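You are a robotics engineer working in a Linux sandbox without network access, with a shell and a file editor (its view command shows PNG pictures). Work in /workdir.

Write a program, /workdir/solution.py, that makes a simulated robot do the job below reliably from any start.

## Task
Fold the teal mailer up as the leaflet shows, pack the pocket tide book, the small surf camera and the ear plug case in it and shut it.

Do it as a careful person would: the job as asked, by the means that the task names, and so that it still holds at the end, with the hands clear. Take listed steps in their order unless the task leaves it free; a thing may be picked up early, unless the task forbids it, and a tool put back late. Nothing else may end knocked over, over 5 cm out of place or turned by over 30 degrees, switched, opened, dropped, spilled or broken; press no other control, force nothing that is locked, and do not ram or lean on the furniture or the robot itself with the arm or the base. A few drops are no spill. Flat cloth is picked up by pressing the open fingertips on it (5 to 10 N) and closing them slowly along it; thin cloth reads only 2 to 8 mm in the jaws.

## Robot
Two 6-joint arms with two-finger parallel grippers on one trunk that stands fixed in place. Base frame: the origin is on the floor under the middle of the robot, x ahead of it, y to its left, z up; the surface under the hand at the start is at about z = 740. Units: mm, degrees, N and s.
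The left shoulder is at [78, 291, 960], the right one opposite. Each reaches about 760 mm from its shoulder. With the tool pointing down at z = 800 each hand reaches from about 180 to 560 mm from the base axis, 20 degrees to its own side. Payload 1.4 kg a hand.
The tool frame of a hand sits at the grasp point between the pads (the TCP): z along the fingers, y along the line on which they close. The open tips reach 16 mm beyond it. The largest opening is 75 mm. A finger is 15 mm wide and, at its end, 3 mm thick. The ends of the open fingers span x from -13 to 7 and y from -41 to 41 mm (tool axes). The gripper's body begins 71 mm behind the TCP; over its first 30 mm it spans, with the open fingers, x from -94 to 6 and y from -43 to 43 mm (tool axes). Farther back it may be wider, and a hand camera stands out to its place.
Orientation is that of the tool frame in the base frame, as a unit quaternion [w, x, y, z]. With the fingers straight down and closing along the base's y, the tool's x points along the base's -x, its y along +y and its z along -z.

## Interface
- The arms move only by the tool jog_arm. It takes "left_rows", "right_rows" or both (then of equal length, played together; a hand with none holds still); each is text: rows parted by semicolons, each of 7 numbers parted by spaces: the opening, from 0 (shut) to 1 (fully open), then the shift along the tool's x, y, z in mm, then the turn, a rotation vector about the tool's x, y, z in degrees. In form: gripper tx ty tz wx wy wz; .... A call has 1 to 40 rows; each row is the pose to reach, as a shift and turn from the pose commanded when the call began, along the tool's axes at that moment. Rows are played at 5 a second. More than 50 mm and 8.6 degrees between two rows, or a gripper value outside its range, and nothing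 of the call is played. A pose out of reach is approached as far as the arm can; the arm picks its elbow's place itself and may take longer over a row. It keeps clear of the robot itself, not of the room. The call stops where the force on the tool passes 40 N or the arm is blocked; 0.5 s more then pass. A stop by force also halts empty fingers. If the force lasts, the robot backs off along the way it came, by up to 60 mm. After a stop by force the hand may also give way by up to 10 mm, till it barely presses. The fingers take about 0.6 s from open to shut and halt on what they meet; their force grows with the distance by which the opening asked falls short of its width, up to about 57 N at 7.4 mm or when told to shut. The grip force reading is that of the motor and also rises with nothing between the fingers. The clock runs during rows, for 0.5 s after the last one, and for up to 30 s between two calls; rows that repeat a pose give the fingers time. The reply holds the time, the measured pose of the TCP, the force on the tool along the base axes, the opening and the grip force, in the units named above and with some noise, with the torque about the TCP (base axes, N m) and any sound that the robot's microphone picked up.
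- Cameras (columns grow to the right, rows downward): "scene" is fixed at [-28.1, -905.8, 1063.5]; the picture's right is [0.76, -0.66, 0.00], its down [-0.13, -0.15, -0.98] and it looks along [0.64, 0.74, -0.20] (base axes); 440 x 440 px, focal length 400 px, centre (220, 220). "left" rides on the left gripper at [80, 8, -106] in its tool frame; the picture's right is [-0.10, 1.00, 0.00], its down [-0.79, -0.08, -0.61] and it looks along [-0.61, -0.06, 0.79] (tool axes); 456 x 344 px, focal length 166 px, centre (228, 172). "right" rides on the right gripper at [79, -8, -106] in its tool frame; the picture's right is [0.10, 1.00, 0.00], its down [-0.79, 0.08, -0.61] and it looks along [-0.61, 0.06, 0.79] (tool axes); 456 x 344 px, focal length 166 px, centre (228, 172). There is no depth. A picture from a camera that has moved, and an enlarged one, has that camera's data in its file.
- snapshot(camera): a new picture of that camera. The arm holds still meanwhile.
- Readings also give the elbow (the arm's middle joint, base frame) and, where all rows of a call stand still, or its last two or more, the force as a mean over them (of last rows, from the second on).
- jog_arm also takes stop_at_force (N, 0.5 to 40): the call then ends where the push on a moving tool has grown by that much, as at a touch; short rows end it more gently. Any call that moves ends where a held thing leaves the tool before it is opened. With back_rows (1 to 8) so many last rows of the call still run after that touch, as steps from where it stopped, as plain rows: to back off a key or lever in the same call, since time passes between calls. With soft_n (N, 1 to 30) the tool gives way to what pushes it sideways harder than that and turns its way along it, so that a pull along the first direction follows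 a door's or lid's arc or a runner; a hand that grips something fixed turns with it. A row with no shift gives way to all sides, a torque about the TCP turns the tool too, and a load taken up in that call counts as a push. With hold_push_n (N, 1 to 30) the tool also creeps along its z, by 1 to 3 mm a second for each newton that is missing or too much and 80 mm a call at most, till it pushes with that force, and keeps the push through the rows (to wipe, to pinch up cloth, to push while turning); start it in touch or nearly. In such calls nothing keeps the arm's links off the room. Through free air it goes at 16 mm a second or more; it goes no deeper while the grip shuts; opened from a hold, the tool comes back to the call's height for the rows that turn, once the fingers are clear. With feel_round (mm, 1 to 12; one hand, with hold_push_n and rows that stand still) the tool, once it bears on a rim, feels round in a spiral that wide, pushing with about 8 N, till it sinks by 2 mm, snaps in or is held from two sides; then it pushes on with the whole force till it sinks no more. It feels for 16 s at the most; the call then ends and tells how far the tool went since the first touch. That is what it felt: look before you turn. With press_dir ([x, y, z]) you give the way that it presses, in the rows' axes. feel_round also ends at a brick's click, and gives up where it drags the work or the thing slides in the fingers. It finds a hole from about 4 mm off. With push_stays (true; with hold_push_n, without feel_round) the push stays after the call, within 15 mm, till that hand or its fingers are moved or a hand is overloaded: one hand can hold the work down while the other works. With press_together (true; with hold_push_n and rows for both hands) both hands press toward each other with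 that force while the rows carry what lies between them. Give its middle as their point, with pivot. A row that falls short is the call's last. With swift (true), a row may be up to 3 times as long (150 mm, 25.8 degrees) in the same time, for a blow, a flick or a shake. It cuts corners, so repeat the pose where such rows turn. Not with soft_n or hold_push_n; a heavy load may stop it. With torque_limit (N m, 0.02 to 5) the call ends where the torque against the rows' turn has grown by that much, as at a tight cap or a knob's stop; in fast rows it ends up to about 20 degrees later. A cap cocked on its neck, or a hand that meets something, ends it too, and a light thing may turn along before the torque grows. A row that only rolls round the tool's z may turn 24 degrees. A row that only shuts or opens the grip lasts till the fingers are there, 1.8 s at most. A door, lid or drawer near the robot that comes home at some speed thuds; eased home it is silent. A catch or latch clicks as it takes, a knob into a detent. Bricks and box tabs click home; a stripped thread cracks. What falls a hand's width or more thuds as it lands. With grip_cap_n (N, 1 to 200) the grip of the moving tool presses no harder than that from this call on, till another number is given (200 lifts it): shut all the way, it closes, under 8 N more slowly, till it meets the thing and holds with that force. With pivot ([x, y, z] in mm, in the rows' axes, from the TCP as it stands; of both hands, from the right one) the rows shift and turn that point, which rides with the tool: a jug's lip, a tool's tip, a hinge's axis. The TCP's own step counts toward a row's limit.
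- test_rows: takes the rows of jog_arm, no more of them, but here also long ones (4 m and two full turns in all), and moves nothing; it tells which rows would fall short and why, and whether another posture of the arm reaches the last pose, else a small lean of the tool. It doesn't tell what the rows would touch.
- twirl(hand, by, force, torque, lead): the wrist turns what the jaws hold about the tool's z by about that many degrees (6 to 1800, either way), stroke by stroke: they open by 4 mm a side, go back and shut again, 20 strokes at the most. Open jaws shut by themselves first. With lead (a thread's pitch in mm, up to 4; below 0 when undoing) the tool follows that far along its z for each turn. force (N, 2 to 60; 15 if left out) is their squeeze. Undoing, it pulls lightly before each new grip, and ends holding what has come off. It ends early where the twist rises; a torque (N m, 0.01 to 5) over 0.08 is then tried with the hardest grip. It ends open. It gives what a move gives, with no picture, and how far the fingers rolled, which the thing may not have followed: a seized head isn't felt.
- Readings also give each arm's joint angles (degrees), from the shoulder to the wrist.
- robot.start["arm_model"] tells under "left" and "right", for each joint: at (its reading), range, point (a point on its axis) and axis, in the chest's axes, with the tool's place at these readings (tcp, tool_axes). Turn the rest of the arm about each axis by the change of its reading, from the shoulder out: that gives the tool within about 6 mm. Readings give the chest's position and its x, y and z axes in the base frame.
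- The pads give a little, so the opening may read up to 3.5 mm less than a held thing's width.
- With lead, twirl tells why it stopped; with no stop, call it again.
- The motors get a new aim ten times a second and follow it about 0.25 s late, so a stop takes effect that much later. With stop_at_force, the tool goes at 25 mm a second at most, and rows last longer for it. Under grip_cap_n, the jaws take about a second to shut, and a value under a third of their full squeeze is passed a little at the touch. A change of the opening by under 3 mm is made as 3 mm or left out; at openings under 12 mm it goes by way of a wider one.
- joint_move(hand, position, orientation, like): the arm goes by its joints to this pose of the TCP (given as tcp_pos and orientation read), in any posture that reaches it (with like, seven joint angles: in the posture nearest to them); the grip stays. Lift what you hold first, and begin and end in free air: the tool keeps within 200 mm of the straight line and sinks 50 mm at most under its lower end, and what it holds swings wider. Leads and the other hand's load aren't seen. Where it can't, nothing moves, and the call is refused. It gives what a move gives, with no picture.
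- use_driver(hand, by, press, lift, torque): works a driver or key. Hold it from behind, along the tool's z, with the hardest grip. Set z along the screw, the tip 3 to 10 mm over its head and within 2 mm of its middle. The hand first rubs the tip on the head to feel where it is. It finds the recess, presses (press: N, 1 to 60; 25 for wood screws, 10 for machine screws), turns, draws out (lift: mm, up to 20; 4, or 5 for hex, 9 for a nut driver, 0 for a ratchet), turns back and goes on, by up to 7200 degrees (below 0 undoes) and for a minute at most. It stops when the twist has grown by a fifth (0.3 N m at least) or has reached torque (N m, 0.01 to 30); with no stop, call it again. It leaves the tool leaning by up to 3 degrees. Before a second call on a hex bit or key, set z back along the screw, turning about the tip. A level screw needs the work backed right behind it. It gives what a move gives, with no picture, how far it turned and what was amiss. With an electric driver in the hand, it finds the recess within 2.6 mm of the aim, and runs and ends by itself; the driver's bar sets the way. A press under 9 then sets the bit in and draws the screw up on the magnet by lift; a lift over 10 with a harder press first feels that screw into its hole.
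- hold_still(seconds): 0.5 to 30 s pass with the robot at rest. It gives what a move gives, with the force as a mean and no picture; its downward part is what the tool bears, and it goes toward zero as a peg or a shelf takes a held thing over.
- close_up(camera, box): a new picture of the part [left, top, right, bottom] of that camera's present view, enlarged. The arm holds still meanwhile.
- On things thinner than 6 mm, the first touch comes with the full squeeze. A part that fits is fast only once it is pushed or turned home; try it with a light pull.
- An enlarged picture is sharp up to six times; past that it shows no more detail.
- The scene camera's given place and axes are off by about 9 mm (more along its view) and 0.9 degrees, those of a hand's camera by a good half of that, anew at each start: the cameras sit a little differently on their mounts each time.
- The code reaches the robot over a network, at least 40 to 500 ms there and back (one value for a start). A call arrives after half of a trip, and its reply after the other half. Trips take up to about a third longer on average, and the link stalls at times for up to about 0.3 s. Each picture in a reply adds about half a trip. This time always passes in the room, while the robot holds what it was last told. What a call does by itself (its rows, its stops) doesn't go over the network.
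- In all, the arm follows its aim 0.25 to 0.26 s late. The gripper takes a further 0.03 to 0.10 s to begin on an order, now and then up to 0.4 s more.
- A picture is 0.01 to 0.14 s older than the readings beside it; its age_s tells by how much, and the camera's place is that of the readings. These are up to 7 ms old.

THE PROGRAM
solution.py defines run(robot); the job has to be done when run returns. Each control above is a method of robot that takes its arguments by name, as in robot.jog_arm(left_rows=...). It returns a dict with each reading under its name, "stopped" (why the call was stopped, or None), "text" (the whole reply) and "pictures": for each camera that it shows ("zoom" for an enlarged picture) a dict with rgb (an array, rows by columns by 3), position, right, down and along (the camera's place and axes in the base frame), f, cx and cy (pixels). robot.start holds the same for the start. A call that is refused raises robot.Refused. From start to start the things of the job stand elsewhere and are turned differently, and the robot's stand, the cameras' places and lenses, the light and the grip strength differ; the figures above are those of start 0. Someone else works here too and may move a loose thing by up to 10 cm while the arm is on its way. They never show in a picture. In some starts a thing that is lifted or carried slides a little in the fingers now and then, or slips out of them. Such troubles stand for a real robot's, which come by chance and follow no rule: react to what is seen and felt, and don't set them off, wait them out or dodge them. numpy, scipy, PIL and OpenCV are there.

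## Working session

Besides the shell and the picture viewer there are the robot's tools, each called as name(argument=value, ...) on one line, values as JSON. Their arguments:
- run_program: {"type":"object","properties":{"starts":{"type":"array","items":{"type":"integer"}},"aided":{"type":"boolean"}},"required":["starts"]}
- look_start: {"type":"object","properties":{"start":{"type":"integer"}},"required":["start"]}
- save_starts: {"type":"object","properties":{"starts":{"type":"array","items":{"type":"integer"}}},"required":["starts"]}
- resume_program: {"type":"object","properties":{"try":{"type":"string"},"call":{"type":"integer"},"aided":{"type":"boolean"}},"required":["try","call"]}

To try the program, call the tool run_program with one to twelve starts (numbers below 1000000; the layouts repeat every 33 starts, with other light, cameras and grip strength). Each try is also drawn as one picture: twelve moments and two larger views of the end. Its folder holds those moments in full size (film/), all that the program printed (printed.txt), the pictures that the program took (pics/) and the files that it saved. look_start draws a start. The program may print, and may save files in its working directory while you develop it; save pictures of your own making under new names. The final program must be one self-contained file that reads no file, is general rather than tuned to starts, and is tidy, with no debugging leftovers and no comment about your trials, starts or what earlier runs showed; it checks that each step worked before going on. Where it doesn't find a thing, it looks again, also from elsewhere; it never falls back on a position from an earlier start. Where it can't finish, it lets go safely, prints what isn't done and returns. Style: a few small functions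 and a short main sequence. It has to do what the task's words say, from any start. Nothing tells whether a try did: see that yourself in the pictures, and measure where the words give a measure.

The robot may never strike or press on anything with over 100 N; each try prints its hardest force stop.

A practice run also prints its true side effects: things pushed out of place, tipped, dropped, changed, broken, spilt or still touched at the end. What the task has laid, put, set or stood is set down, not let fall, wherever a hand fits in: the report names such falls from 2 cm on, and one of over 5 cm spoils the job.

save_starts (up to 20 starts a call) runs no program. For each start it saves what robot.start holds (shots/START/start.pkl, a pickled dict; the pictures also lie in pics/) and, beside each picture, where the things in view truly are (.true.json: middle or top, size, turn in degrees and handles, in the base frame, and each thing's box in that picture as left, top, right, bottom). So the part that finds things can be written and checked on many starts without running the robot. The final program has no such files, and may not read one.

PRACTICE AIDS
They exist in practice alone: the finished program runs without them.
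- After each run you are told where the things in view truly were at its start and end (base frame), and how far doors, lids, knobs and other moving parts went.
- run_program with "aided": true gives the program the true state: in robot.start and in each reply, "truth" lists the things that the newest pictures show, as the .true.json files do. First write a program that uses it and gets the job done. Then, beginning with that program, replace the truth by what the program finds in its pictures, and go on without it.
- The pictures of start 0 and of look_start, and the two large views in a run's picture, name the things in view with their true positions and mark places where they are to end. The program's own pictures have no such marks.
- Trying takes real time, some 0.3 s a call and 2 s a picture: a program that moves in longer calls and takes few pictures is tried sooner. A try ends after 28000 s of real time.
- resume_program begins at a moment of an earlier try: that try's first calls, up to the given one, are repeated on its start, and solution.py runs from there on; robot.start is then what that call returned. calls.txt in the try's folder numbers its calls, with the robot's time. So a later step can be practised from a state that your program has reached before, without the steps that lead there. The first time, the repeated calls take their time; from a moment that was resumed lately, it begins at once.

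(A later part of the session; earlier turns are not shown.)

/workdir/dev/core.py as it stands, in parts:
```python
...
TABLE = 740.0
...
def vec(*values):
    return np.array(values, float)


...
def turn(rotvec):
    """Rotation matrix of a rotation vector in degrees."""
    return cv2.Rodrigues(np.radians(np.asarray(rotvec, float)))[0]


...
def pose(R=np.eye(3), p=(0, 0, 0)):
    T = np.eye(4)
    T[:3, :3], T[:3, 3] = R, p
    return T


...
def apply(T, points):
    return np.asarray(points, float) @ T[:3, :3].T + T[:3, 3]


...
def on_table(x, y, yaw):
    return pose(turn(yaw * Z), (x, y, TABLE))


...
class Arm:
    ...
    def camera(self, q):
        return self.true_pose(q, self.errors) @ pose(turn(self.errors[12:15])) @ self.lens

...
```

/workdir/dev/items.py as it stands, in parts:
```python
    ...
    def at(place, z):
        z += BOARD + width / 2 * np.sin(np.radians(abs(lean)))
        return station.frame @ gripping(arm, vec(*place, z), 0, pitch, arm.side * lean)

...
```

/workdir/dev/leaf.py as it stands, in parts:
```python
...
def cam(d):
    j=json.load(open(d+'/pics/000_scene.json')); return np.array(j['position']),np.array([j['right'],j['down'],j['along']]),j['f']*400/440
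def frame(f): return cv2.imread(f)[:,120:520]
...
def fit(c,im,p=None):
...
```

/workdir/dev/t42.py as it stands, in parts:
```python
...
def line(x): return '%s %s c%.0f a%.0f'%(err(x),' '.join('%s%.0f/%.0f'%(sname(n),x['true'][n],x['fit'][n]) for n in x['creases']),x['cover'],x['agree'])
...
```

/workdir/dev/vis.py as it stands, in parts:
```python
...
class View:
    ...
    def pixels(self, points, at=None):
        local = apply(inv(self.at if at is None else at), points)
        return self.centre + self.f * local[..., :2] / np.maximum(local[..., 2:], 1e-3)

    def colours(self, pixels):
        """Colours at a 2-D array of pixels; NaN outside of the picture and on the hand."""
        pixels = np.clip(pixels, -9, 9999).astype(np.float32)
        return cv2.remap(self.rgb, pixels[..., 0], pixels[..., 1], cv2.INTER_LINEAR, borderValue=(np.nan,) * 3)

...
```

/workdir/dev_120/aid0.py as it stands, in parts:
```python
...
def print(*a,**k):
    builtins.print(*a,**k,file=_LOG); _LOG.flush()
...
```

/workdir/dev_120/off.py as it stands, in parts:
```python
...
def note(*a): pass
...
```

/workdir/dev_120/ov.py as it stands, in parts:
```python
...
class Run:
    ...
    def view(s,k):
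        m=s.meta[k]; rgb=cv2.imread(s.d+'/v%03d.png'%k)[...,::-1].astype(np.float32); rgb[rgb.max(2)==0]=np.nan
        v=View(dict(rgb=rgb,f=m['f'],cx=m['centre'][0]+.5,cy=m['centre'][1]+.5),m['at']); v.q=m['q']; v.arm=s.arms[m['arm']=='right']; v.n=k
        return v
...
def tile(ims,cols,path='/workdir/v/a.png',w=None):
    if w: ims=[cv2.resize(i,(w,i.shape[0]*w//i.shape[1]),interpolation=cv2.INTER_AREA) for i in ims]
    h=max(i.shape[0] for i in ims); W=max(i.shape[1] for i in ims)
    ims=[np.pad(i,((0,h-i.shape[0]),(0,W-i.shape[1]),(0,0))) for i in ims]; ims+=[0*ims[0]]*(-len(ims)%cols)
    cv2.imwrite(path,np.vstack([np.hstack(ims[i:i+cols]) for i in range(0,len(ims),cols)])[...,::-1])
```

```bash
cd /workdir; sed -n 1,125p dev/items.py; grep -n "^def \|^class " dev/fold.py dev/lid.py dev/aid.py dev/vis.py | cut -c1-150; sed -n 1,45p dev/fold.py
```

```text
# ---------------------------------------------------------------- the things to pack

SIZES = {"book": (80, 52, 16), "case": (46, 46, 18), "camera": (55, 37, 21)}
# width in the jaws, the hand's pitch and lean, and where it goes down in the mailer and is slid to
PACKING = {"book": (52, 32, 10, (2, -34), (5, -40)),
           "case": (46, 42, 0, (16, 30), (30, 30)),
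           "camera": (58, 19, -5, (-24, 28), (-18.5, 28))}


def has_colour(name, rgb, wood):
    """Which pixels have a thing's colour, judged beside that of the table."""
    red, green, blue = np.moveaxis(np.nan_to_num(rgb / wood, nan=1), -1, 0)
    if name == "book":
        return (green < 0.62 * red) & (red > 0.25)
    if name == "case":
        return (blue < 0.55 * green) & (green > 0.7 * red) & (red > 0.3)
    return (red < 0.43) & (green < 0.54) & (green < 1.7 * red + 0.02)


def spot(name, views, edge, wood, barred=()):
    """Roughly where a thing lies, outside of the barred circles (x, y, radius), or None."""
    step = 3
    colour = table_map(views, lambda rgb: has_colour(name, rgb, wood) * 1.0, TABLE + 12, step)
    bare = table_map(views, lambda rgb: (is_wood(rgb, wood) | (tealness(rgb) > 0.1)) * 1.0, TABLE, step)
    radius = np.hypot(*np.mgrid[-24:25, -24:25]) * step
    disc, ring = [cv2.filter2D(layer, -1, (mask / mask.sum()).astype(np.float32))
                  for layer, mask in ((colour, radius < 22), (bare, (radius > 52) & (radius < 70)))]
    x, y = np.meshgrid(100 + step * np.arange(len(disc)), step * np.arange(disc.shape[1]) - 700, indexing="ij")
    in_reach = (x > edge) * (y > -620) * np.interp(np.hypot(x - 60, np.abs(y) - 300), (600, 720, 721), (1, 0.2, 0))
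    score = disc * np.clip((ring - 0.45) / 0.2, 0, 1) * in_reach
    for circle in barred:
        score *= np.hypot(x - circle[0], y - circle[1]) > circle[2]
    note('  spot', name, '%.2f' % score.max())
    return vec(x.flat[score.argmax()], y.flat[score.argmax()]) if score.max() > 0.1 else None


def locate(name, view, near, wood):
    """A thing's place (x, y, yaw) by the outline of its colour near a point, or None."""
    length, width, height = SIZES[name]
    mask = cv2.morphologyEx(has_colour(name, view.rgb, wood).astype(np.uint8), cv2.MORPH_OPEN, np.ones((2, 2)))
    count, labels, stats, middles = cv2.connectedComponentsWithStats(cv2.morphologyEx(mask, cv2.MORPH_CLOSE, np.ones((9, 9))))
    fits = []
    for index in np.argsort(-stats[1:, 4])[:4] + 1:
        middle = view.on_plane(middles[index], TABLE + height)
        if np.linalg.norm(middle[:2] - near[:2]) > 130:
            continue
        around = np.radians(np.arange(0, 360, 12))
        ways = np.c_[np.cos(around), np.sin(around)]
        shape = ways * 23 if name == "case" else vec(*box(-length / 2, length / 2, -width / 2, width / 2))
        corners = [(*corner, z) for corner in shape for z in (0, height)]
        found = (np.argwhere(labels == index)[:, ::-1] @ ways.T).max(0) + 0.5
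        scale = np.linalg.norm(view.at[:3, 3] - middle) / view.f
        for yaw in (0, 45, 90, 135):
            fit = least_squares(lambda place: ((view.pixels(apply(on_table(*place), corners)) @ ways.T).max(0) - found) * scale,
                                (*middle[:2], yaw), loss="soft_l1", max_nfev=25)
            fits.append((np.abs(fit.fun).mean(), *fit.x))
    note("  located", name, vec(*min(fits)) if fits else None)
    return vec(*min(fits)[1:]) if fits and min(fits)[0] < 3.2 else None


def gripping(arm, point, yaw, pitch, lean=0):
    """The pose with the pads' middle a little above a point."""
    return pose(turn(yaw * Z) @ slanted(arm.side, lean, pitch), point + 9 * Z) @ pose(p=(1, 0, 5))


def grasp(arm, name, place, packing=False):
    """A pose from which the jaws close on a thing, and the thing's width in them; for packing, as it must be held then."""
    x, y, yaw = place
    away = np.degrees(np.arctan2(y - 300 * arm.side, x - 60))
    holds = {"book": [(yaw + by, 52) for by in (0, 180)], "case": [(away + by, 46) for by in (0, 45, -45, 90, -90)],
             "camera": [(yaw + by, 58 if by % 180 else 40) for by in ((90, 270) if packing else (0, 90, 180, 270))]}[name]
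    holds.sort(key=lambda hold: abs(wrap(hold[0] - away)))
    for skew, lean in [(0, 0)] + ([] if packing else [(skew, lean) for skew in (0, 12, -12, 24, -24) for lean in (0, 8, -8)]):
        for pitch in [PACKING[name][1]] if packing else (0, 10, -10, 20, -20, 30, 38, 45):
            for yaw, width in holds:
                T = gripping(arm, vec(x, y, TABLE + abs(lean) / 3), yaw + skew, pitch, lean)
                if arm.reaches(T) and arm.reaches(raised(T, 35)):
                    return T, width
    return None, 0


def hover(arm, place):
    """Look down on a place from nearby."""
    away = np.degrees(np.arctan2(place[1] - 300 * arm.side, place[0] - 60))
    arm.jump(backed(arm.within(gripping(arm, vec(*place[:2], TABLE + 30), away, 0)), 60))
    return look(arm, (114, 20, 342, 192))


def alight(arm, T):
    """Go gently down to a pose, and ease off again should the table be in the way; give the pose reached."""
    arm.move(T, speed=18, rest=2)
    arm.move(raised(T, max(arm.at[2, 3] - T[2, 3], 0) + 2), speed=18)
    return arm.aim


def take(arm, name, T, width):
    """Close the jaws on a thing, make sure by its width that they have it, and lift it."""
    arm.jump(raised(backed(T, 40), 30), 0.5)
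    arm.move((raised(backed(T, 10), 14), 75), speed=80, rest=0)
    clear = alight(arm, T)
    arm.move(*[(clear, opening) for opening in np.arange(67, width - 12, -8)], (clear, 0), rest=3)
    if abs(arm.width - width) > 7:
        raise Trouble(f"the {name} was not between the jaws")
    arm.taken_at = T
    arm.move(raised(T, 16), speed=40, rest=0)


def set_down(arm, T):
    arm.move(raised(T, 5), speed=60, rest=0)
    clear = alight(arm, T)
    arm.taken_at = None
    arm.move(*[(clear, opening) for opening in np.linspace(arm.width + 4, 75, 4)], rest=3)
    lift(arm)


def put_back(arm):
    """Set the held thing down where it was picked up."""
    arm.move(raised(arm.at, TABLE + 100 - arm.at[2, 3]), raised(arm.taken_at, 80), speed=80)
    set_down(arm, arm.taken_at)


def lies_in(name, arm, station, wood):
    """Look down into the mailer; tell whether a thing's colour shows there."""
    length, width, height = SIZES[name]
    arm.jump(station.hand(arm, (-60, arm.side * 20, 215), 0, 10, 60), 0.5)
dev/fold.py:3:class Station:
dev/fold.py:21:def raised(T, height):
dev/fold.py:25:def ray(side, angle):
dev/fold.py:30:def press(arm, T, force, opening=0):
dev/fold.py:37:def touch(arm, T, force, opening=0, above=60):
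dev/fold.py:43:def lift(arm, height=70):
dev/fold.py:47:def get_under(arm, station, x, edge, opening=30):
dev/fold.py:61:def sweep(arm, station, x, crease, path, opening=0, lean=50, speed=80):
dev/fold.py:69:def backed(T, distance):
dev/fold.py:73:def hold_floor(arm, station, force=14):
dev/fold.py:81:def break_front(arm, holder, station):
dev/fold.py:94:def fold_back(arm, holder, station, angle):
dev/fold.py:112:def fold_front(arm, holder, station, depth):
dev/fold.py:134:def set_mailer(arm, mailer, goal):
dev/fold.py:147:def fold_ear(arm, station, end, peak):
dev/fold.py:170:def release_floor(arm, station):
dev/fold.py:175:def erect(arm, station, end, low=False):
dev/fold.py:189:def raise_side(arm, station):
dev/fold.py:196:def roll_wall(arm, station):
dev/fold.py:215:def lock_wall(arm, station):
dev/lid.py:6:def forward_by(angle):
dev/lid.py:11:def hold_wall(arm, station, force=12):
dev/lid.py:20:def release_wall(arm):
dev/lid.py:26:def fold_tuck(arm, station, start, peak):
dev/lid.py:43:def fold_wing(arm, station, peak):
dev/lid.py:62:def press_lid(arm, station, *way):
dev/lid.py:68:def lead_tuck(arm, station, lid, tuck):
dev/lid.py:104:def shut_lid(arm, station, lid, tuck):
dev/aid.py:1:def yaw_of(T): return np.degrees(np.arctan2(T[1, 0], T[0, 0]))
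dev/aid.py:6:def note(*a, **k):
dev/aid.py:8:def truth(r):
dev/aid.py:17:def short(n): return n[:2] if isinstance(n, str) else ('R' if n[1] > 0 else 'L') + ''.join(w[0] for w in n[0].split())
dev/aid.py:18:def true_state(r):
dev/aid.py:22:def watch(reply, arms):
dev/aid.py:40:def refresh(robot):
dev/aid.py:43:def save_state(arms, mailer):
dev/aid.py:46:def boot(robot, path):
dev/aid.py:55:def gauge(robot, mailer):
dev/aid.py:58:def aided(G, robot=None):
dev/aid.py:62:def boot18(robot):
dev/aid.py:67:def true_item(G, robot, name):
dev/aid.py:73:def guarded(f):
dev/aid.py:83:def quiet(f, *a, **k):
dev/aid.py:89:def aim_camera(arm, eye, target, up=Z):
dev/aid.py:92:def zoom(arm, point, half=40):
dev/aid.py:95:def angles(robot, *names, tag='', cams=('scene',)):
dev/aid.py:105:def keep(view, reply):
dev/aid.py:109:def true_mailer():
dev/aid.py:112:def record(**k):
dev/aid.py:114:def surveyed(job):
dev/aid.py:119:def compare(job, views, fit):
dev/aid.py:127:def item_truth(job, name, place):
dev/aid.py:134:def staged(job, steps):
dev/vis.py:6:def camera_pose(picture):
dev/vis.py:10:class View:
dev/vis.py:31:def look(arm, part=WHOLE):
dev/vis.py:48:def tealness(rgb):
dev/vis.py:52:def sight_fingers(arm, zooms):
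dev/vis.py:70:def depth(eye, points, mailer):
dev/vis.py:83:def trace(view, mailer, span):
dev/vis.py:112:def misses(view, mailer, traced, at):
dev/vis.py:118:def place_camera(view, mailer):
dev/vis.py:130:def refine(views, mailer, creases, spans):
dev/vis.py:152:def agreement(views, mailer, span=5):
dev/vis.py:157:def cover(views, mailer):
dev/vis.py:168:def climb(views, mailer, names, steps):
dev/vis.py:185:def scan(views, mailer, name):
dev/vis.py:191:def fit_mailer(views, before, expected):
dev/vis.py:218:def table_map(views, feature, z, step):
dev/vis.py:226:def find_blank(views, step=5):
dev/vis.py:240:def calibrate(arms, views, mailer):
# ---------------------------------------------------------------- folding

class Station:
    """A frame under the middle of the mailer's floor, with its axes about those of the robot."""

    def __init__(self, mailer):
        self.frame = mailer.frame @ pose(turn(-90 * round(mailer["yaw"] / 90) * Z))

    def hand(self, arm, at, lean=0, pitch=0, roll=0, yaw=0):
        return self.frame @ pose(turn(yaw * Z) @ slanted(arm.side, lean, pitch, roll), at)

    def way(self, direction):
        return self.frame[:3, :3] @ direction

    def shifted(self, by):
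        other = copy.copy(self)
        other.frame = self.frame @ pose(p=by)
        return other


def raised(T, height):
    return pose(p=height * Z) @ T


def ray(side, angle):
    """The direction of a flap that lay out to this side and is folded up by the angle."""
    return vec(0, side * np.cos(np.radians(angle)), np.sin(np.radians(angle)))


def press(arm, T, force, opening=0):
    """Come down on the board or the table, gently, and push on it."""
    arm.move((raised(T, 10), opening), rest=0)
    play({arm: arm.plan([(T, opening, -2 * Z)], 18) + arm.plan([(T, opening, force * Z), (T, opening, force)], 40)})
    note('  touch', arm.name, force[2], '%.1f' % (apply(arm.at, [(x, y * (opening / 2 + 2), 0) for x in (-5, 4.5) for y in (1, -1)])[:, 2].min() - TABLE))


def touch(arm, T, force, opening=0, above=60):
    """Go above a place and press on it."""
    arm.jump(raised(T, above))
    press(arm, T, force, opening)


def lift(arm, height=70):
    arm.move(raised(arm.aim, 10), raised(arm.aim, height), speed=100, rest=0)
```

```bash
cd /workdir; sed -n 218,238p dev/vis.py; sed -n 1,39p dev/aid.py | cut -c1-220; sed -n 73,82p dev/aid.py; sed -n 105,151p dev/aid.py | cut -c1-220; cat dev/ov.py | cut -c1-200; cat dev/br.sh; ls runs/135_start328 | head -30 | tr '\n' ' '
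```

```text
def table_map(views, feature, z, step):
    """Mean of a colour feature over the views, on a grid at height z: rows along x from 100, columns along y from -700."""
    grid = np.stack(np.meshgrid(np.arange(100, 850, step), np.arange(-700, 900, step), [z], indexing="ij"), -1)[:, :, 0]
    colours = np.array([view.colours(view.pixels(grid)) for view in views])
    seen = ~np.isnan(colours[..., 0])
    return (np.sum(feature(np.nan_to_num(colours)) * seen, 0) / (seen.sum(0) + 0.1)).astype(np.float32)


def find_blank(views, step=5):
    """The flat blank's place: where its shape best covers what is teal."""
    teal = table_map(views, lambda rgb: np.clip((tealness(rgb) - 0.06) / 0.08, -1, 1), TABLE + BOARD, step)
    teal, best = np.pad(teal, 64), (-np.inf,)
    for yaw in range(-180, 180, 4):
        stencil = np.zeros((129, 129), np.uint8)
        for shape in Mailer(0, 0, yaw).shapes().values():
            cv2.fillConvexPoly(stencil, np.round(shape[:, 1::-1] / step + 64).astype(np.int32), 1)
        stencil = 2.0 * stencil - cv2.dilate(stencil, np.ones((9, 9)))
        _, score, _, (column, row) = cv2.minMaxLoc(cv2.matchTemplate(teal, stencil.astype(np.float32), cv2.TM_CCORR))
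        best = max(best, (score / np.abs(stencil).sum(), 100 + row * step, column * step - 700, yaw))
    return Mailer(*best[1:]) if best[0] > 0.25 else None

def yaw_of(T): return np.degrees(np.arctan2(T[1, 0], T[0, 0]))
import builtins, pickle
np.set_printoptions(precision=1, suppress=True, linewidth=200)
_LOG = open('log.txt', 'w')
_LAST = {'calls': 0}
def note(*a, **k):
    builtins.print(*a, **k, file=_LOG); _LOG.flush()
def truth(r):
    t = r.get('truth', [])
    t = t['things'] if isinstance(t, dict) else t
    _LAST.setdefault('things', {}).update({x['name']: x for x in t})
    return {x['name'].replace('teal mailer ', '').replace('teal ', ''): x for x in t}
NAMES = {'front wall': 'front', 'back wall': 'back', 'lid': 'lid', 'tuck flap': 'tuck'}
for _w, _s in (('right', 1), ('left', -1)):
    for _a, _b in (('front ear', 'front ear'), ('back ear', 'back ear'), ('lid wing', 'wing'), ('outer wall', 'outer'), ('wall top', 'top'), ('inner wall', 'inner')):
        NAMES[_w + ' ' + _a] = (_b, _s)
def short(n): return n[:2] if isinstance(n, str) else ('R' if n[1] > 0 else 'L') + ''.join(w[0] for w in n[0].split())
def true_state(r):
    T = truth(r); s = _LAST.setdefault('state', {}); s.update({NAMES[n]: t['now'] for n, t in T.items() if n in NAMES})
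    if 'mailer' in T: s.update(x=T['mailer']['centre'][0], y=T['mailer']['centre'][1], yaw=T['mailer']['yaw'])
    return s
def watch(reply, arms):
    _LAST['reply'] = reply; _LAST['t'] = reply['time_s']
    if not _LAST.get('on'): return
    s = _LAST.get('dot', '') + 't%.0f' % reply['time_s']
    for a in arms:
        s += ' %s%s e%s F%s w%.0f' % (a.name[0], a.at[:3, 3].round(1), (a.at - a.aim)[:3, 3].round(1), np.round(reply[a.name + '_wrist_force']), a.width) + ('(%.1f g%.0f)' % (a.width, reply[a.name + '_gripper_force']) if
    if len(arms) == 1 and np.linalg.norm(arms[0].other.force) > 5: s += ' H%s' % np.round(reply[arms[0].other.name + '_wrist_force'])
    T = truth(reply)
    if 'mailer' in T:
        m = T['mailer']; now = vec(*m['centre'][:2], m['yaw'], m['tilt'])
        if np.abs(now - _LAST.get('m', 0)).max() > 1.5: _LAST['m'] = now; s += ' M(%.0f %.0f %.0f t%d)' % tuple(now)
    seen = _LAST.setdefault('seen', {})
    for n in NAMES:
        if n in T and abs(T[n]['now'] - seen.get(n, 0)) > 1.5:
            seen[n] = T[n]['now']; s += ' %s%.0f' % (short(NAMES[n]), seen[n])
    for l in reply['text'].split('\n'):
        if not l.startswith(('left_', 'right_', 'time', 'chest', 'truth', 'stops so far')) and 'joints allow' not in l and l.strip(): s += ' |' + l[:400]
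    note(s)
def guarded(f):
    def run(robot):
        try: f(robot)
        except Exception as e:
            import traceback
            note(traceback.format_exc()[-700:]); builtins.print('ERR', repr(e)[:200])
        pickle.dump(list(_LAST.get('things', {}).values()), open('things.pkl', 'wb'))
    return run


def keep(view, reply):
    _LAST['reply'] = reply; true_state(reply)
    view.n = len(_VIEWS); cv2.imwrite('v%03d.png' % view.n, (np.nan_to_num(view.rgb)[..., ::-1].clip(1, 255) * ~np.isnan(view.rgb)).astype(np.uint8))
    _VIEWS.append(dict(at=view.at, f=view.f, centre=view.centre, arm=view.arm.name, q=view.q))
def true_mailer():
    t = _LAST['state']; M = _LAST['G'] @ on_table(t['x'], t['y'], t['yaw'])
    return Mailer(0, 0, 0).but({**t, 'x': M[0, 3], 'y': M[1, 3], 'yaw': yaw_of(M)})
def record(**k):
    _LAST.setdefault('records', []).append(k); pickle.dump((_VIEWS, _LAST['records']), open('data.pkl', 'wb'))
def surveyed(job):
    t = _LAST.get('state')
    if t and 'x' in t: _LAST['G'] = job.mailer.frame @ inv(on_table(t['x'], t['y'], t['yaw']))
    _LAST['on'] = True; _LAST['dot'] = '.'
    note('edge', job.edge, 'wood', job.wood, 'spots', *[None if p is None else p - (apply(_LAST['G'], _LAST['things'][ITEM_NAMES[n]]['centre'])[:2] if 'G' in _LAST and ITEM_NAMES[n] in _LAST['things'] else 0) for n, p in
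def compare(job, views, fit):
    guess, creases = job.mailer.but(job.coming), list(job.coming)
    t = true_mailer() if 'G' in _LAST else None
    record(kind='mailer', views=[v.n for v in views], told=[v.arm.camera(v.q) for v in views], guess=guess.state, before=job.mailer.state, coming=job.coming, creases=creases, fit=fit.state, true=t and t.state)
    if t is None:
        note(' see (%.0f %.0f %.0f)' % (fit['x'], fit['y'], fit['yaw']), *['%s%.0f' % (short(n), fit[n]) for n in creases]); return fit
    note(' see (%.0f %.0f %.0f) err(%.0f %.0f %.0f)' % (t['x'], t['y'], t['yaw'], fit['x'] - t['x'], fit['y'] - t['y'], wrap(fit['yaw'] - t['yaw'])), *['%s%.0f/%.0f' % (short(n), t[n], fit[n]) for n in creases])
    return t if CONFIG['truth'] else fit
def item_truth(job, name, place):
    t = _LAST['things'].get(ITEM_NAMES[name])
    if not t or 'G' not in _LAST: return
    p = apply(_LAST['G'], t['centre']); yaw = t['yaw'] + yaw_of(_LAST['G'])
    if place is None: return note('  in box', apply(inv(Station(true_mailer()).frame), p), t['yaw'], t['tilt'])
    record(kind='item', name=name, views=[len(_VIEWS) - 1], true=vec(*p[:2], yaw), fit=place, wood=job.wood)
    note('  err', place[:2] - p[:2], '%.0f' % (wrap(2 * (place[2] - yaw)) / 2))
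def staged(job, steps):
    """skips to a saved stage on resume, saves the state before each stage, ends early"""
    start = 0
    if CONFIG['resume']:
        d, start = CONFIG['resume']; st = pickle.load(open('/workdir/runs/%s/stage%02d.pkl' % (d, start), 'rb'))
        start += int(d[:3]) < 81 and start > 5
        for a, c in zip(job.arms, st['cal']): a.errors, a.lens, a.stated = c; a.aim = a.at
        job.mailer, job.edge, job.wood, job.places = Mailer(0, 0, 0).but(st['mailer']), st['edge'], st['wood'], st['places']
        _LAST.update(st['last']); _LAST['reply'] = job.robot.start
        if CONFIG.get('see'): job.see()
    for k, step in enumerate(steps):
        if k < start: continue
        if CONFIG['until'] and step[0].startswith(CONFIG['until']): return
        if k:
            pickle.dump(dict(cal=[(a.errors, a.lens, a.stated) for a in job.arms], mailer=job.mailer.state, edge=job.edge, wood=job.wood, places=job.places,
                             last={n: v for n, v in _LAST.items() if n not in ('reply', 'records')}), open('stage%02d.pkl' % k, 'wb'))
            note('.stage', k, _LAST['reply'].get('time_s', _LAST['t'] + 0.35))
        yield step
"""offline views from a run"""
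from off import *
import off, pickle, json, glob, os
def keep(*a): pass
off.keep=keep
def rundir(n): return sorted(glob.glob('/workdir/runs/%03d_*'%int(n)))[0] if str(n).isdigit() else '/workdir/runs/'+n
class Run:
    def __init__(s,n):
        s.d=rundir(n); s.meta,s.records=pickle.load(open(s.d+'/data.pkl','rb'))
        s.arms=fake()
        if os.path.exists(s.d+'/stage01.pkl'):
            st=pickle.load(open(s.d+'/stage01.pkl','rb')); s.st=st
            for a,c in zip(s.arms,st['cal']): a.errors,a.lens=np.r_[c[0],0,0,0][:18],c[1]
    def view(s,k):
        m=s.meta[k]; rgb=cv2.imread(s.d+'/v%03d.png'%k)[...,::-1].astype(np.float32); rgb[rgb.max(2)==0]=np.nan
        v=View(dict(rgb=rgb,f=m['f'],cx=m['centre'][0]+.5,cy=m['centre'][1]+.5),m['at']); v.q=m['q']; v.arm=s.arms[m['arm']=='right']; v.n=k
        return v
def M(state): return Mailer(0,0,0).but(state)
def overlay(v,m,span=3,k=2):
    im=cv2.resize(np.nan_to_num(v.rgb,nan=255).astype(np.uint8),None,fx=k,fy=k); f,p,_,ev=trace(v,m,span)
    for q in v.pixels(rim(m,f)): cv2.circle(im,tuple(np.round((np.clip(q,-9,9999)+.5)*k).astype(int).tolist()),0,(255,255,255))
    for q,w in zip(p,ev):
        if abs(w)>.2: cv2.circle(im,tuple(np.round((q+.5)*k).astype(int).tolist()),1,(255,255,0) if w>0 else (255,0,0))
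    return im
def tile(ims,cols,path='/workdir/v/a.png',w=None):
    if w: ims=[cv2.resize(i,(w,i.shape[0]*w//i.shape[1]),interpolation=cv2.INTER_AREA) for i in ims]
    h=max(i.shape[0] for i in ims); W=max(i.shape[1] for i in ims)
    ims=[np.pad(i,((0,h-i.shape[0]),(0,W-i.shape[1]),(0,0))) for i in ims]; ims+=[0*ims[0]]*(-len(ims)%cols)
    cv2.imwrite(path,np.vstack([np.hstack(ims[i:i+cols]) for i in range(0,len(ims),cols)])[...,::-1])
#!/bin/sh
# br.sh RUN: brief of a dev run
for d in /workdir/runs/$1_*; do echo "== ${d##*/}: $(awk '/^.stage 4 /{on=1} /^.stage 5 /{on=0} on' $d/log.txt | grep "touch\| see" | awk '/touch/{printf "%s%.0f ", substr($2,1,1),$4} /see/{printf "%s %s %s ", $2,$3,$4}')"; grep "TROUBLE\|AGAIN" $d/log.txt | cut -c1-110; grep "in box" $d/log.txt | tail -3 | tr '\n' ' ' | sed 's/ *in box//g'; echo; done
calls.txt data.pkl film film.png log.txt pics printed.txt solution.py stage01.pkl stage02.pkl stage03.pkl stage04.pkl stage05.pkl stage06.pkl stage07.pkl stage08.pkl stage09.pkl stage10.pkl stage11.pkl stage12.pkl stage13.pkl stage14.pkl stage15.pkl stage16.pkl stage17.pkl stage18.pkl stage19.pkl stage20.pkl stage21.pkl things.pkl 
```

```bash
cd /workdir; cat > /tmp/when.py <<'E'
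import sys,glob,os,numpy as np
sys.path.insert(0,'/workdir/dev')
from leaf import *
from scipy.optimize import minimize
def track(d):
    c=cam(d); fs=sorted(glob.glob(d+'/film/*.png')); p,_=fit(c,frame(fs[0])); out=[]; p0=p
    for f in fs[1:]:
        q,s=fit(c,frame(f),p)
        if np.hypot(*(q-p)[:2])>4 and s>0.6: out.append('%s:%+.0f,%+.0f,%+.0f'%(os.path.basename(f)[3:-4],*(q-p)))
        if s>0.6: p=q
    st=''
    if os.path.exists(d+'/log.txt'):
        import re
        st=' | '.join(re.findall(r'OK (.*) t\d+',l)[0][:14]+' '+l.split()[-1] for l in open(d+'/log.txt') if l.startswith('OK '))
    return os.path.basename(d)+' L%d '%(int(d.split('start')[-1])%33)+' '.join(out)+'\n   '+st
from multiprocessing import Pool
with Pool(2) as P:
    for l in P.imap(track,['/workdir/runs/'+n for n in sys.argv[1:]]): print(l)
E
OMP_NUM_THREADS=1 python3 /tmp/when.py 135_start328 135_start323 131_start204 131_start210 134_start322 137_start339 137_start331 135_start302
```

```text
135_start328 L31 222s:+83,+62,-21
   finding the ma t91 | setting the bo t128 | setting the ca t160 | setting the ca t188 | placing the bl t302 | loosening the  t358 | raising the ba t434 | raising the fr t495 | turning the ma t530 | folding the le t639 | folding the ri t754 | raising the le t816 | raising the ri t867 | locking the ri t933 | locking the le t998 | packing the bo t1055 | packing the ca t1108 | packing the ca t1163 | folding the tu t1219 | folding the li t1277 | folding the li t1340 | shutting the l t1430
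135_start323 L26 229s:+43,+52,-10 802s:+26,+11,-6
   finding the ma t101 | setting the bo t140 | setting the ca t167 | setting the ca t194 | placing the bl t282 | loosening the  t340 | raising the ba t418 | raising the fr t482 | turning the ma t518 | folding the le t632 | folding the ri t752 | raising the le t815 | raising the ri t869 | locking the ri t935 | locking the le t1004 | packing the bo t1063 | packing the ca t1120 | packing the ca t1177 | folding the tu t1236 | folding the li t1297 | folding the li t1362 | shutting the l t1454
131_start204 L6 228s:+46,-60,-7 651s:+34,+12,-9
   finding the ma t88 | setting the ca t127 | setting the bo t154 | setting the ca t154 | placing the bl t275 | loosening the  t329 | raising the ba t404 | raising the fr t465 | turning the ma t500 | folding the le t608 | folding the ri t722 | raising the le t784 | raising the ri t834 | locking the ri t897 | locking the le t962 | packing the bo t1018 | packing the ca t1070 | packing the ca t1125 | folding the tu t1181 | folding the li t1237 | folding the li t1299 | shutting the l t1387
131_start210 L12 509s:+9,+6,-2 827s:+7,+0,-2 1469s:+11,+11,-3
   finding the ma t86 | setting the ca t125 | setting the bo t152 | setting the ca t181 | placing the bl t302 | loosening the  t356 | raising the ba t431 | raising the fr t492 | turning the ma t527 | folding the le t634 | folding the ri t748 | raising the le t808 | raising the ri t859 | locking the ri t923 | locking the le t989 | packing the bo t1045 | packing the ca t1098 | packing the ca t1152 | folding the tu t1207 | folding the li t1321 | folding the li t1381 | shutting the l t1469
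134_start322 L25 360s:+61,+34,-6
   
137_start339 L9 1644s:+32,+26,-8
   
137_start331 L1 231s:+42,+6,-10
   
135_start302 L5 1715s:+10,-2,-2
   finding the ma t124 | setting the ca t164 | setting the bo t285 | setting the ca t316 | placing the bl t418 | loosening the  t482 | raising the ba t567 | raising the fr t637 | turning the ma t676 | folding the le t802 | folding the ri t933 | raising the le t1002 | raising the ri t1062 | locking the ri t1136 | locking the le t1212 | packing the bo t1280 | packing the ca t1343 | packing the ca t1408 | folding the tu t1474 | folding the li t1540 | folding the li t1613 | shutting the l t1714
```

```bash
cd /workdir/dev; cat off.py | head -20 | cut -c1-160; cat > t50.py <<'E'
from ov import *
ims=[]
for n in ('131_start204','135_start328','135_start327'):
    r=Run(n)
    for k in (2,3,4,5):
        v=r.view(k); ims.append(np.nan_to_num(v.rgb,nan=255).astype(np.uint8))
tile(ims,4,w=400)
E
python3 t50.py; cd ..; for d in runs/1[0-3]*; do [ -f $d/data.pkl ] && [ -f $d/v005.png ] && [ -f $d/stage01.pkl ] && grep -q "^edge" $d/log.txt && echo -n "$(basename $d):$(( ${d##*start} % 33 )):$(grep ^edge $d/log.txt | tail -1| cut -d' ' -f2) "; done
```

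```text
"""offline helpers: fake arms, clearance of hand vs mailer, drawing"""
import sys
src=''.join(open('/workdir/dev/'+f).read() for f in ('core.py','model.py','vis.py','survey.py','fold.py','slide.py','items.py','lid.py'))
exec(src)
np.set_printoptions(precision=1, suppress=True, linewidth=200)
def note(*a): pass
def watch(*a): pass
class FakeRobot:
    start={s+k:v for s,y in (('left',150),('right',-150)) for k,v in (('_orientation',[0,0,1,0]),('_tcp_pos',[300,y,950]),('_grip_width',75))}
def fake(): return both_arms(FakeRobot())
def hand_parts(opening):
    parts=[]
    prof=[(0,-5,2.5),(30,-32,8),(45,-46,14),(60,-68,20),(78,-92,26)]
    for s in (1,-1):
        for (z0,x0,t0),(z1,x1,t1) in zip(prof,prof[1:]):
            parts.append(np.array([(x,s*(opening/2+y),-z) for z,xx,t in ((z0,x0,t0),(z1,x1,t1)) for x in (4.5,xx) for y in (0,min(t,max(43-opening/2,5+t/3)))]))
    parts.append(np.array([(x,y,-z) for z in (80,190) for x in (4,-96) for y in (-43,43)],float))
    parts.append(np.array([(x,y,-z) for z in (105,150) for x in (4,100) for y in (-25,25)],float))
    return parts
def cloud(opening):
105_start11:11:188 105_start13:13:268 105_start17:17:176 105_start20:20:212 105_start21:21:224 105_start6:6:180 105_start8:8:328 105_start9:9:192 109_start13:13:268 109_start23:23:204 109_start24:24:224 109_start25:25:200 109_start26:26:180 109_start27:27:220 109_start28:28:176 109_start8:8:324 111_start29:29:192 111_start30:30:212 111_start31:31:176 111_start32:32:220 111_start66:0:316 111_start67:1:212 111_start69:3:280 111_start71:5:192 115_start104:5:192 115_start35:2:228 115_start37:4:316 115_start39:6:180 115_start40:7:216 115_start42:9:192 115_start62:29:192 115_start63:30:212 120_start44:11:184 120_start45:12:184 120_start47:14:224 120_start48:15:208 120_start50:17:176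 120_start51:18:232 120_start76:10:272 120_start82:16:316 122_start53:20:212 124_start69:3:280 124_start76:10:272 124_start8:8:328 124_start82:16:320 126_start86:20:212 128_start56:23:196 128_start58:25:200 131_start200:2:228 131_start202:4:316 131_start204:6:180 131_start205:7:220 131_start207:9:192 131_start208:10:272 131_start209:11:188 131_start210:12:184 131_start212:14:224 131_start213:15:208 131_start214:16:320 131_start215:17:176 132_start216:18:232 132_start217:19:280 132_start218:20:212 132_start219:21:224 132_start220:22:308 132_start227:29:200 132_start228:30:212 132_start230:32:220 132_start231:0:316 132_start232:1:212 132_start234:3:280 132_start236:5:188 135_start302:5:188 135_start305:8:324 135_start312:15:204 135_start318:21:224 135_start319:22:304 135_start321:24:224 135_start323:26:184 135_start324:27:220 135_start325:28:172 135_start326:29:192 135_start327:30:212 135_start328:31:176 
```

View /workdir/v/a.png

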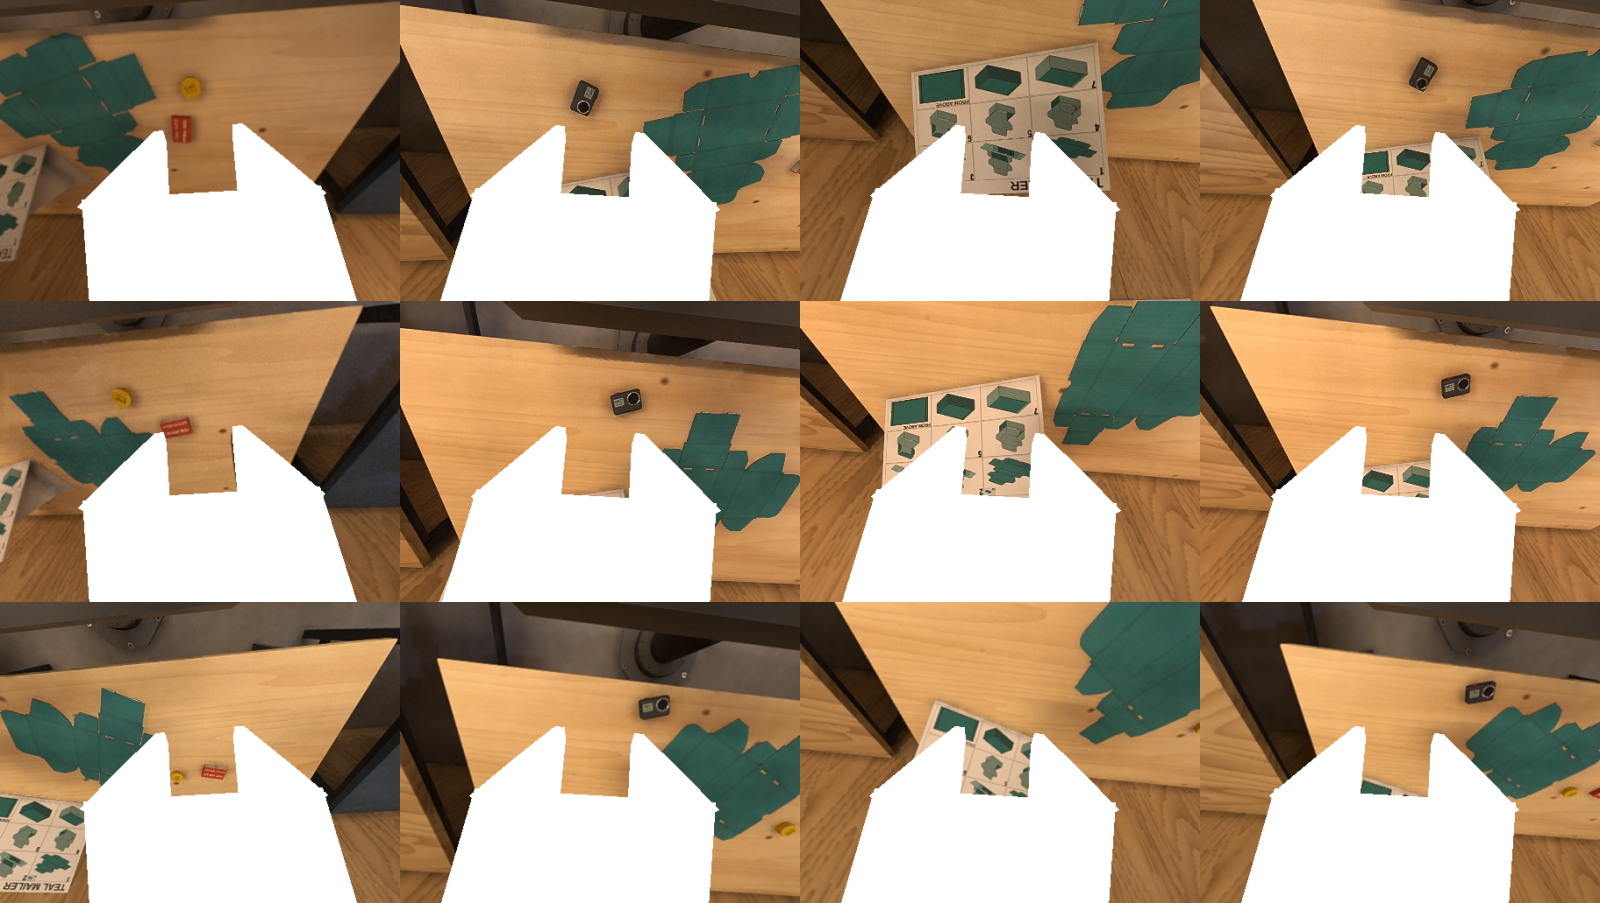

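```bash
cd /workdir/dev; cat > stand.py <<'E'
# ---------------------------------------------------------------- the leaflet's stand

# the face, from the left end of its foot: x along the foot, y up the slope, z toward the reader
FACE = pose(turn(-90 * Z) @ turn(60 * X), 3 * Z)
FACE_SIZE = vec(420, 300)


def paperness(rgb, wood):
    """1 where a pixel is bluer than wood and not dark, else 0."""
    red, green, blue = np.moveaxis(rgb / wood, -1, 0)
    return np.clip((blue - 1.1 * green) / 0.06, 0, 1) * (green > 0.3)


def face_outline(inset):
    """Points round the leaflet's face, so far within its edge."""
    shares = np.linspace(0.03, 0.97, 24)
    near, far = np.full(2, inset), FACE_SIZE - inset
    points = [(share * FACE_SIZE[0], y, 0) for y in (near[1], far[1]) for share in shares]
    return apply(FACE, points + [(x, share * FACE_SIZE[1], 0) for x in (near[0], far[0]) for share in shares])


def fit_stand(views, wood):
    """The stand's place (x, y, yaw): where paper best ends at its outline; or None."""
    place = vec(640, -140, 0)
    for step, counts in ((20, (13, 12, 7)), (8, (4, 4, 4)), (3, (4, 4, 4))):
        grid = np.meshgrid(*[np.arange(-count, count + 1) for count in counts])
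        places = place + np.stack(grid, -1).reshape(-1, 3) * step * (1, 1, 0.2)
        frames = np.array([on_table(*place) for place in places])
        within, beyond = (face_outline(inset) @ frames[:, :3, :3].transpose(0, 2, 1) + frames[:, None, :3, 3]
                          for inset in (step, -step))
        contrast = sum(np.nan_to_num(paperness(view.colours(view.pixels(within)), wood)
                                     - paperness(view.colours(view.pixels(beyond)), wood)) for view in views).mean(1)
        place = places[contrast.argmax()]
    note("  stand", place, "%.2f" % (contrast.max() / len(views)))
    return place if contrast.max() > 0.1 * len(views) else None
E
sed -i "s/'items.py','lid.py'/'items.py','lid.py','stand.py'/" off.py
cat > t51.py <<'E'
from ov import *
import off,time
ims=[]; runs=sys.argv[1:]
last=[]
off.note=lambda *a: last.append(a)
for n in runs:
    r=Run(n); wood=r.st['wood']; v=r.view(4); v.at=v.arm.camera(v.q)
    t=time.time(); p=fit_stand([v],wood); 
    im=np.nan_to_num(v.rgb,nan=255).astype(np.uint8); p=last[-1][1]
    for q in v.pixels(apply(on_table(*p),face_outline(0))): cv2.circle(im,tuple(np.round(np.clip(q,-9,999)).astype(int).tolist()),1,(255,0,0))
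    pm=np.repeat(np.nan_to_num(paperness(v.rgb,wood))[...,None]*255,3,2).astype(np.uint8)
    ims+= [im[:230],pm[:230]]
    print(n,'L%d'%(int(n.split('start')[1])%33),r.st['edge'],p,last[-1][2],'%.1fs'%(time.time()-t))
tile(ims,4,w=400)
E
python3 t51.py 131_start204 135_start328 135_start323 109_start25 132_start232 131_start207 131_start210 135_start302 131_start215 135_start318
```

```text
131_start204 L6 180 [ 435.  -109.    17.2] 0.61 0.3s
135_start328 L31 176 [ 466.  -242.    14.4] 0.52 0.3s
135_start323 L26 184 [ 468.  -178.     8.6] 0.62 0.3s
109_start25 L25 200 [ 474.  -177.   -16.8] 0.42 0.3s
132_start232 L1 212 [542.  -97.   13.8] 0.50 0.3s
131_start207 L9 192 [ 498.  -219.     1.4] 0.59 0.3s
131_start210 L12 184 [ 491.  -207.     5.8] 0.50 0.3s
135_start302 L5 188 [584.  -65.  -13.8] 0.49 0.3s
131_start215 L17 176 [ 577.  -152.     2.8] 0.39 0.3s
135_start318 L21 224 [ 548.  -189.     7.4] 0.45 0.3s
```

View /workdir/v/a.png

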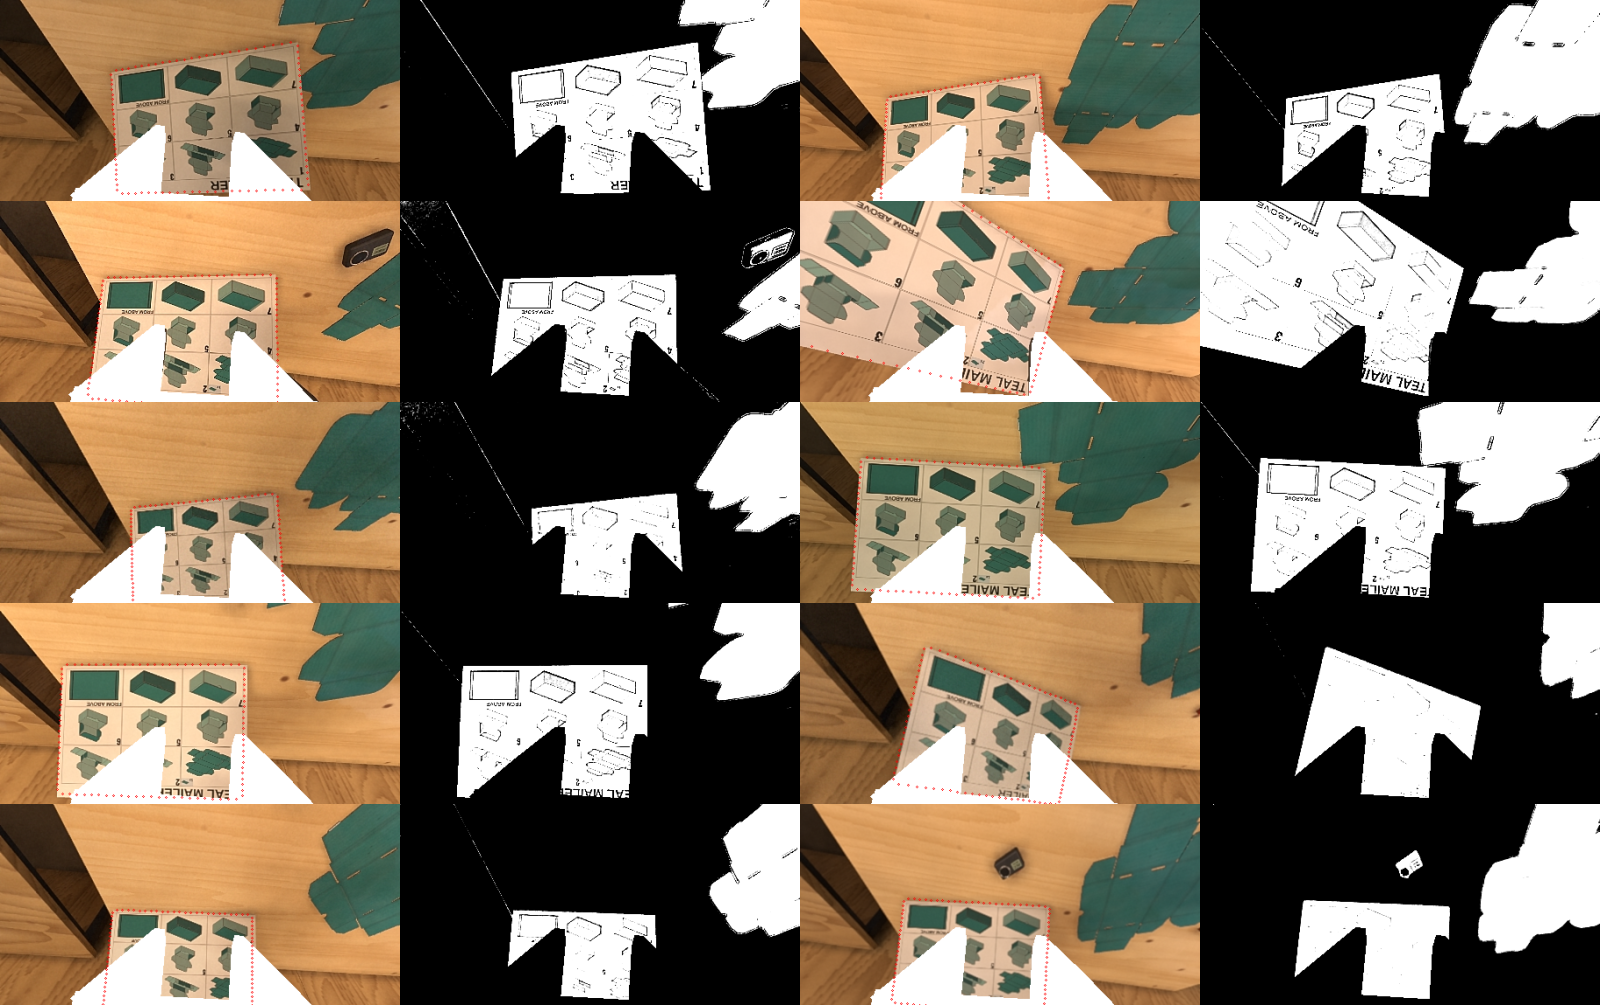

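```bash
cd /workdir/dev; cat > t52.py <<'E'
from ov import *
import off
ims=[]; last=[]
off.note=lambda *a: last.append(a)
for n in sys.argv[1:]:
    r=Run(n); wood=r.st['wood']; vs=[r.view(k) for k in range(6)]
    for v in vs: v.at=v.arm.camera(v.q)
    fit_stand([vs[4]],wood); p=last[-1][1]
    step=3
    grid=np.stack(np.meshgrid(np.arange(100,1000,step),np.arange(-900,300,step),[TABLE],indexing='ij'),-1)[:,:,0]
    im=np.zeros(grid.shape)
    for k in (1,3,5,4):
        c=vs[k].colours(vs[k].pixels(grid)); ok=~np.isnan(c[...,0]); im[ok]=c[ok]
    im=np.ascontiguousarray(im.astype(np.uint8))
    P=lambda x,y:(int((y+900)/step),int((x-100)/step))
    for x in range(200,1000,100): cv2.line(im,P(x,-900),P(x,300),(0,0,255) if x%400 else (255,255,255),1)
    for y in range(-800,300,100): cv2.line(im,P(100,y),P(1000,y),(0,0,255) if y%400 else (255,255,255),1)
    q=apply(on_table(*p),[(0,0,0),(0,-420,0),(200,-420,0),(200,0,0)]); cv2.polylines(im,[np.array([P(*a[:2]) for a in q])],True,(255,0,0),1)
    cv2.putText(im,'L%d e%d'%(int(n.split('start')[1])%33,r.st['edge']),(3,14),0,.5,(255,255,0)); ims.append(im)
tile(ims,4)
E
python3 t52.py 131_start204 135_start328 135_start323 109_start25 132_start232 131_start207 131_start210 135_start302 131_start215 135_start318 135_start325 135_start326
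cat > t53.py <<'E'
from ov import *
import off,re
last=[]
off.note=lambda *a: last.append(a)
seen={}
for d in sorted(glob.glob('/workdir/runs/1[0-3]*/stage01.pkl'),reverse=True):
    n=d.split('/')[-2]; L=int(n.split('start')[1])%33
    if len(seen.get(L,[]))>=2: continue
    try:
        r=Run(n); v=r.view(4); v.at=v.arm.camera(v.q)
        if np.abs(v.at[:3,3]-(330,-318,1060)).max()>90: continue
    except Exception as e: continue
    fit_stand([v],r.st['wood']); seen.setdefault(L,[]).append('e%d %s %s'%(r.st['edge'],last[-1][1].round(),last[-1][2]))
for L in sorted(seen): print(L,*seen[L],sep=' | ')
E
python3 t53.py
```

```text
0 | e316 [ 809. -178.   -8.] 0.32 | e316 [ 790. -186.   -7.] 0.41
1 | e212 [542. -97.  14.] 0.50 | e212 [543. -95.  14.] 0.53
2 | e228 [ 598. -168.   12.] 0.48 | e228 [ 599. -165.   12.] 0.45
3 | e280 [719. -63.   7.] 0.28 | e280 [719. -68.   6.] 0.28
4 | e316 [ 704. -194.   -3.] 0.56 | e316 [ 697. -201.   -2.] 0.60
5 | e188 [584. -65. -14.] 0.49 | e188 [583. -63. -14.] 0.49
6 | e180 [ 435. -109.   17.] 0.61 | e180 [ 435. -100.   18.] 0.48
7 | e220 [ 682. -154.  -10.] 0.40 | e216 [ 680. -152.  -10.] 0.39
8 | e324 [741. -26.  -5.] 0.39 | e328 [742. -25.  -5.] 0.38
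9 | e192 [ 498. -219.    1.] 0.59 | e192 [ 502. -218.    0.] 0.53
10 | e272 [703. -28. -10.] 0.29 | e272 [703. -28. -10.] 0.26
11 | e188 [678. -94. -10.] 0.36 | e184 [674. -92. -10.] 0.39
12 | e184 [ 491. -207.    6.] 0.50 | e184 [ 490. -201.    5.] 0.48
13 | e268 [763. -40.  -7.] 0.24 | e268 [764. -38.  -7.] 0.24
14 | e224 [687. -83.   2.] 0.29 | e224 [685. -87.   3.] 0.28
15 | e204 [ 659. -204.   -4.] 0.56 | e208 [ 661. -206.   -4.] 0.47
16 | e320 [ 728. -162.    1.] 0.60 | e320 [ 726. -167.    1.] 0.58
17 | e176 [ 577. -152.    3.] 0.39 | e176 [ 576. -153.    3.] 0.40
18 | e232 [674. -71. -14.] 0.53 | e232 [668. -77. -13.] 0.53
19 | e280 [ 699. -114.    0.] 0.34
20 | e212 [ 642. -128.  -11.] 0.40 | e212 [ 642. -129.  -11.] 0.34
21 | e224 [ 548. -189.    7.] 0.45 | e224 [ 549. -189.    8.] 0.52
22 | e304 [ 810. -132.  -13.] 0.14 | e308 [ 798. -154.  -11.] 0.17
23 | e196 [685.   8.  -8.] 0.44 | e204 [685.   6.  -8.] 0.45
24 | e224 [ 548. -266.   -4.] 0.51 | e224 [ 548. -266.   -4.] 0.51
25 | e200 [ 477. -176.  -18.] 0.33 | e200 [ 474. -177.  -17.] 0.42
26 | e184 [ 468. -178.    9.] 0.62 | e180 [ 469. -180.    8.] 0.60
27 | e220 [677. -28. -18.] 0.40 | e220 [674. -25. -18.] 0.41
28 | e172 [ 555. -292.    6.] 0.50 | e176 [ 560. -284.    5.] 0.49
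29 | e192 [603. -63. -22.] 0.45 | e200 [603. -60. -22.] 0.49
30 | e212 [ 714. -112.  -21.] 0.34 | e212 [ 719. -116.  -21.] 0.33
31 | e176 [ 466. -242.   14.] 0.52 | e176 [ 465. -243.   15.] 0.53
32 | e220 [ 703. -126.  -20.] 0.38 | e220 [ 700. -127.  -19.] 0.40
```

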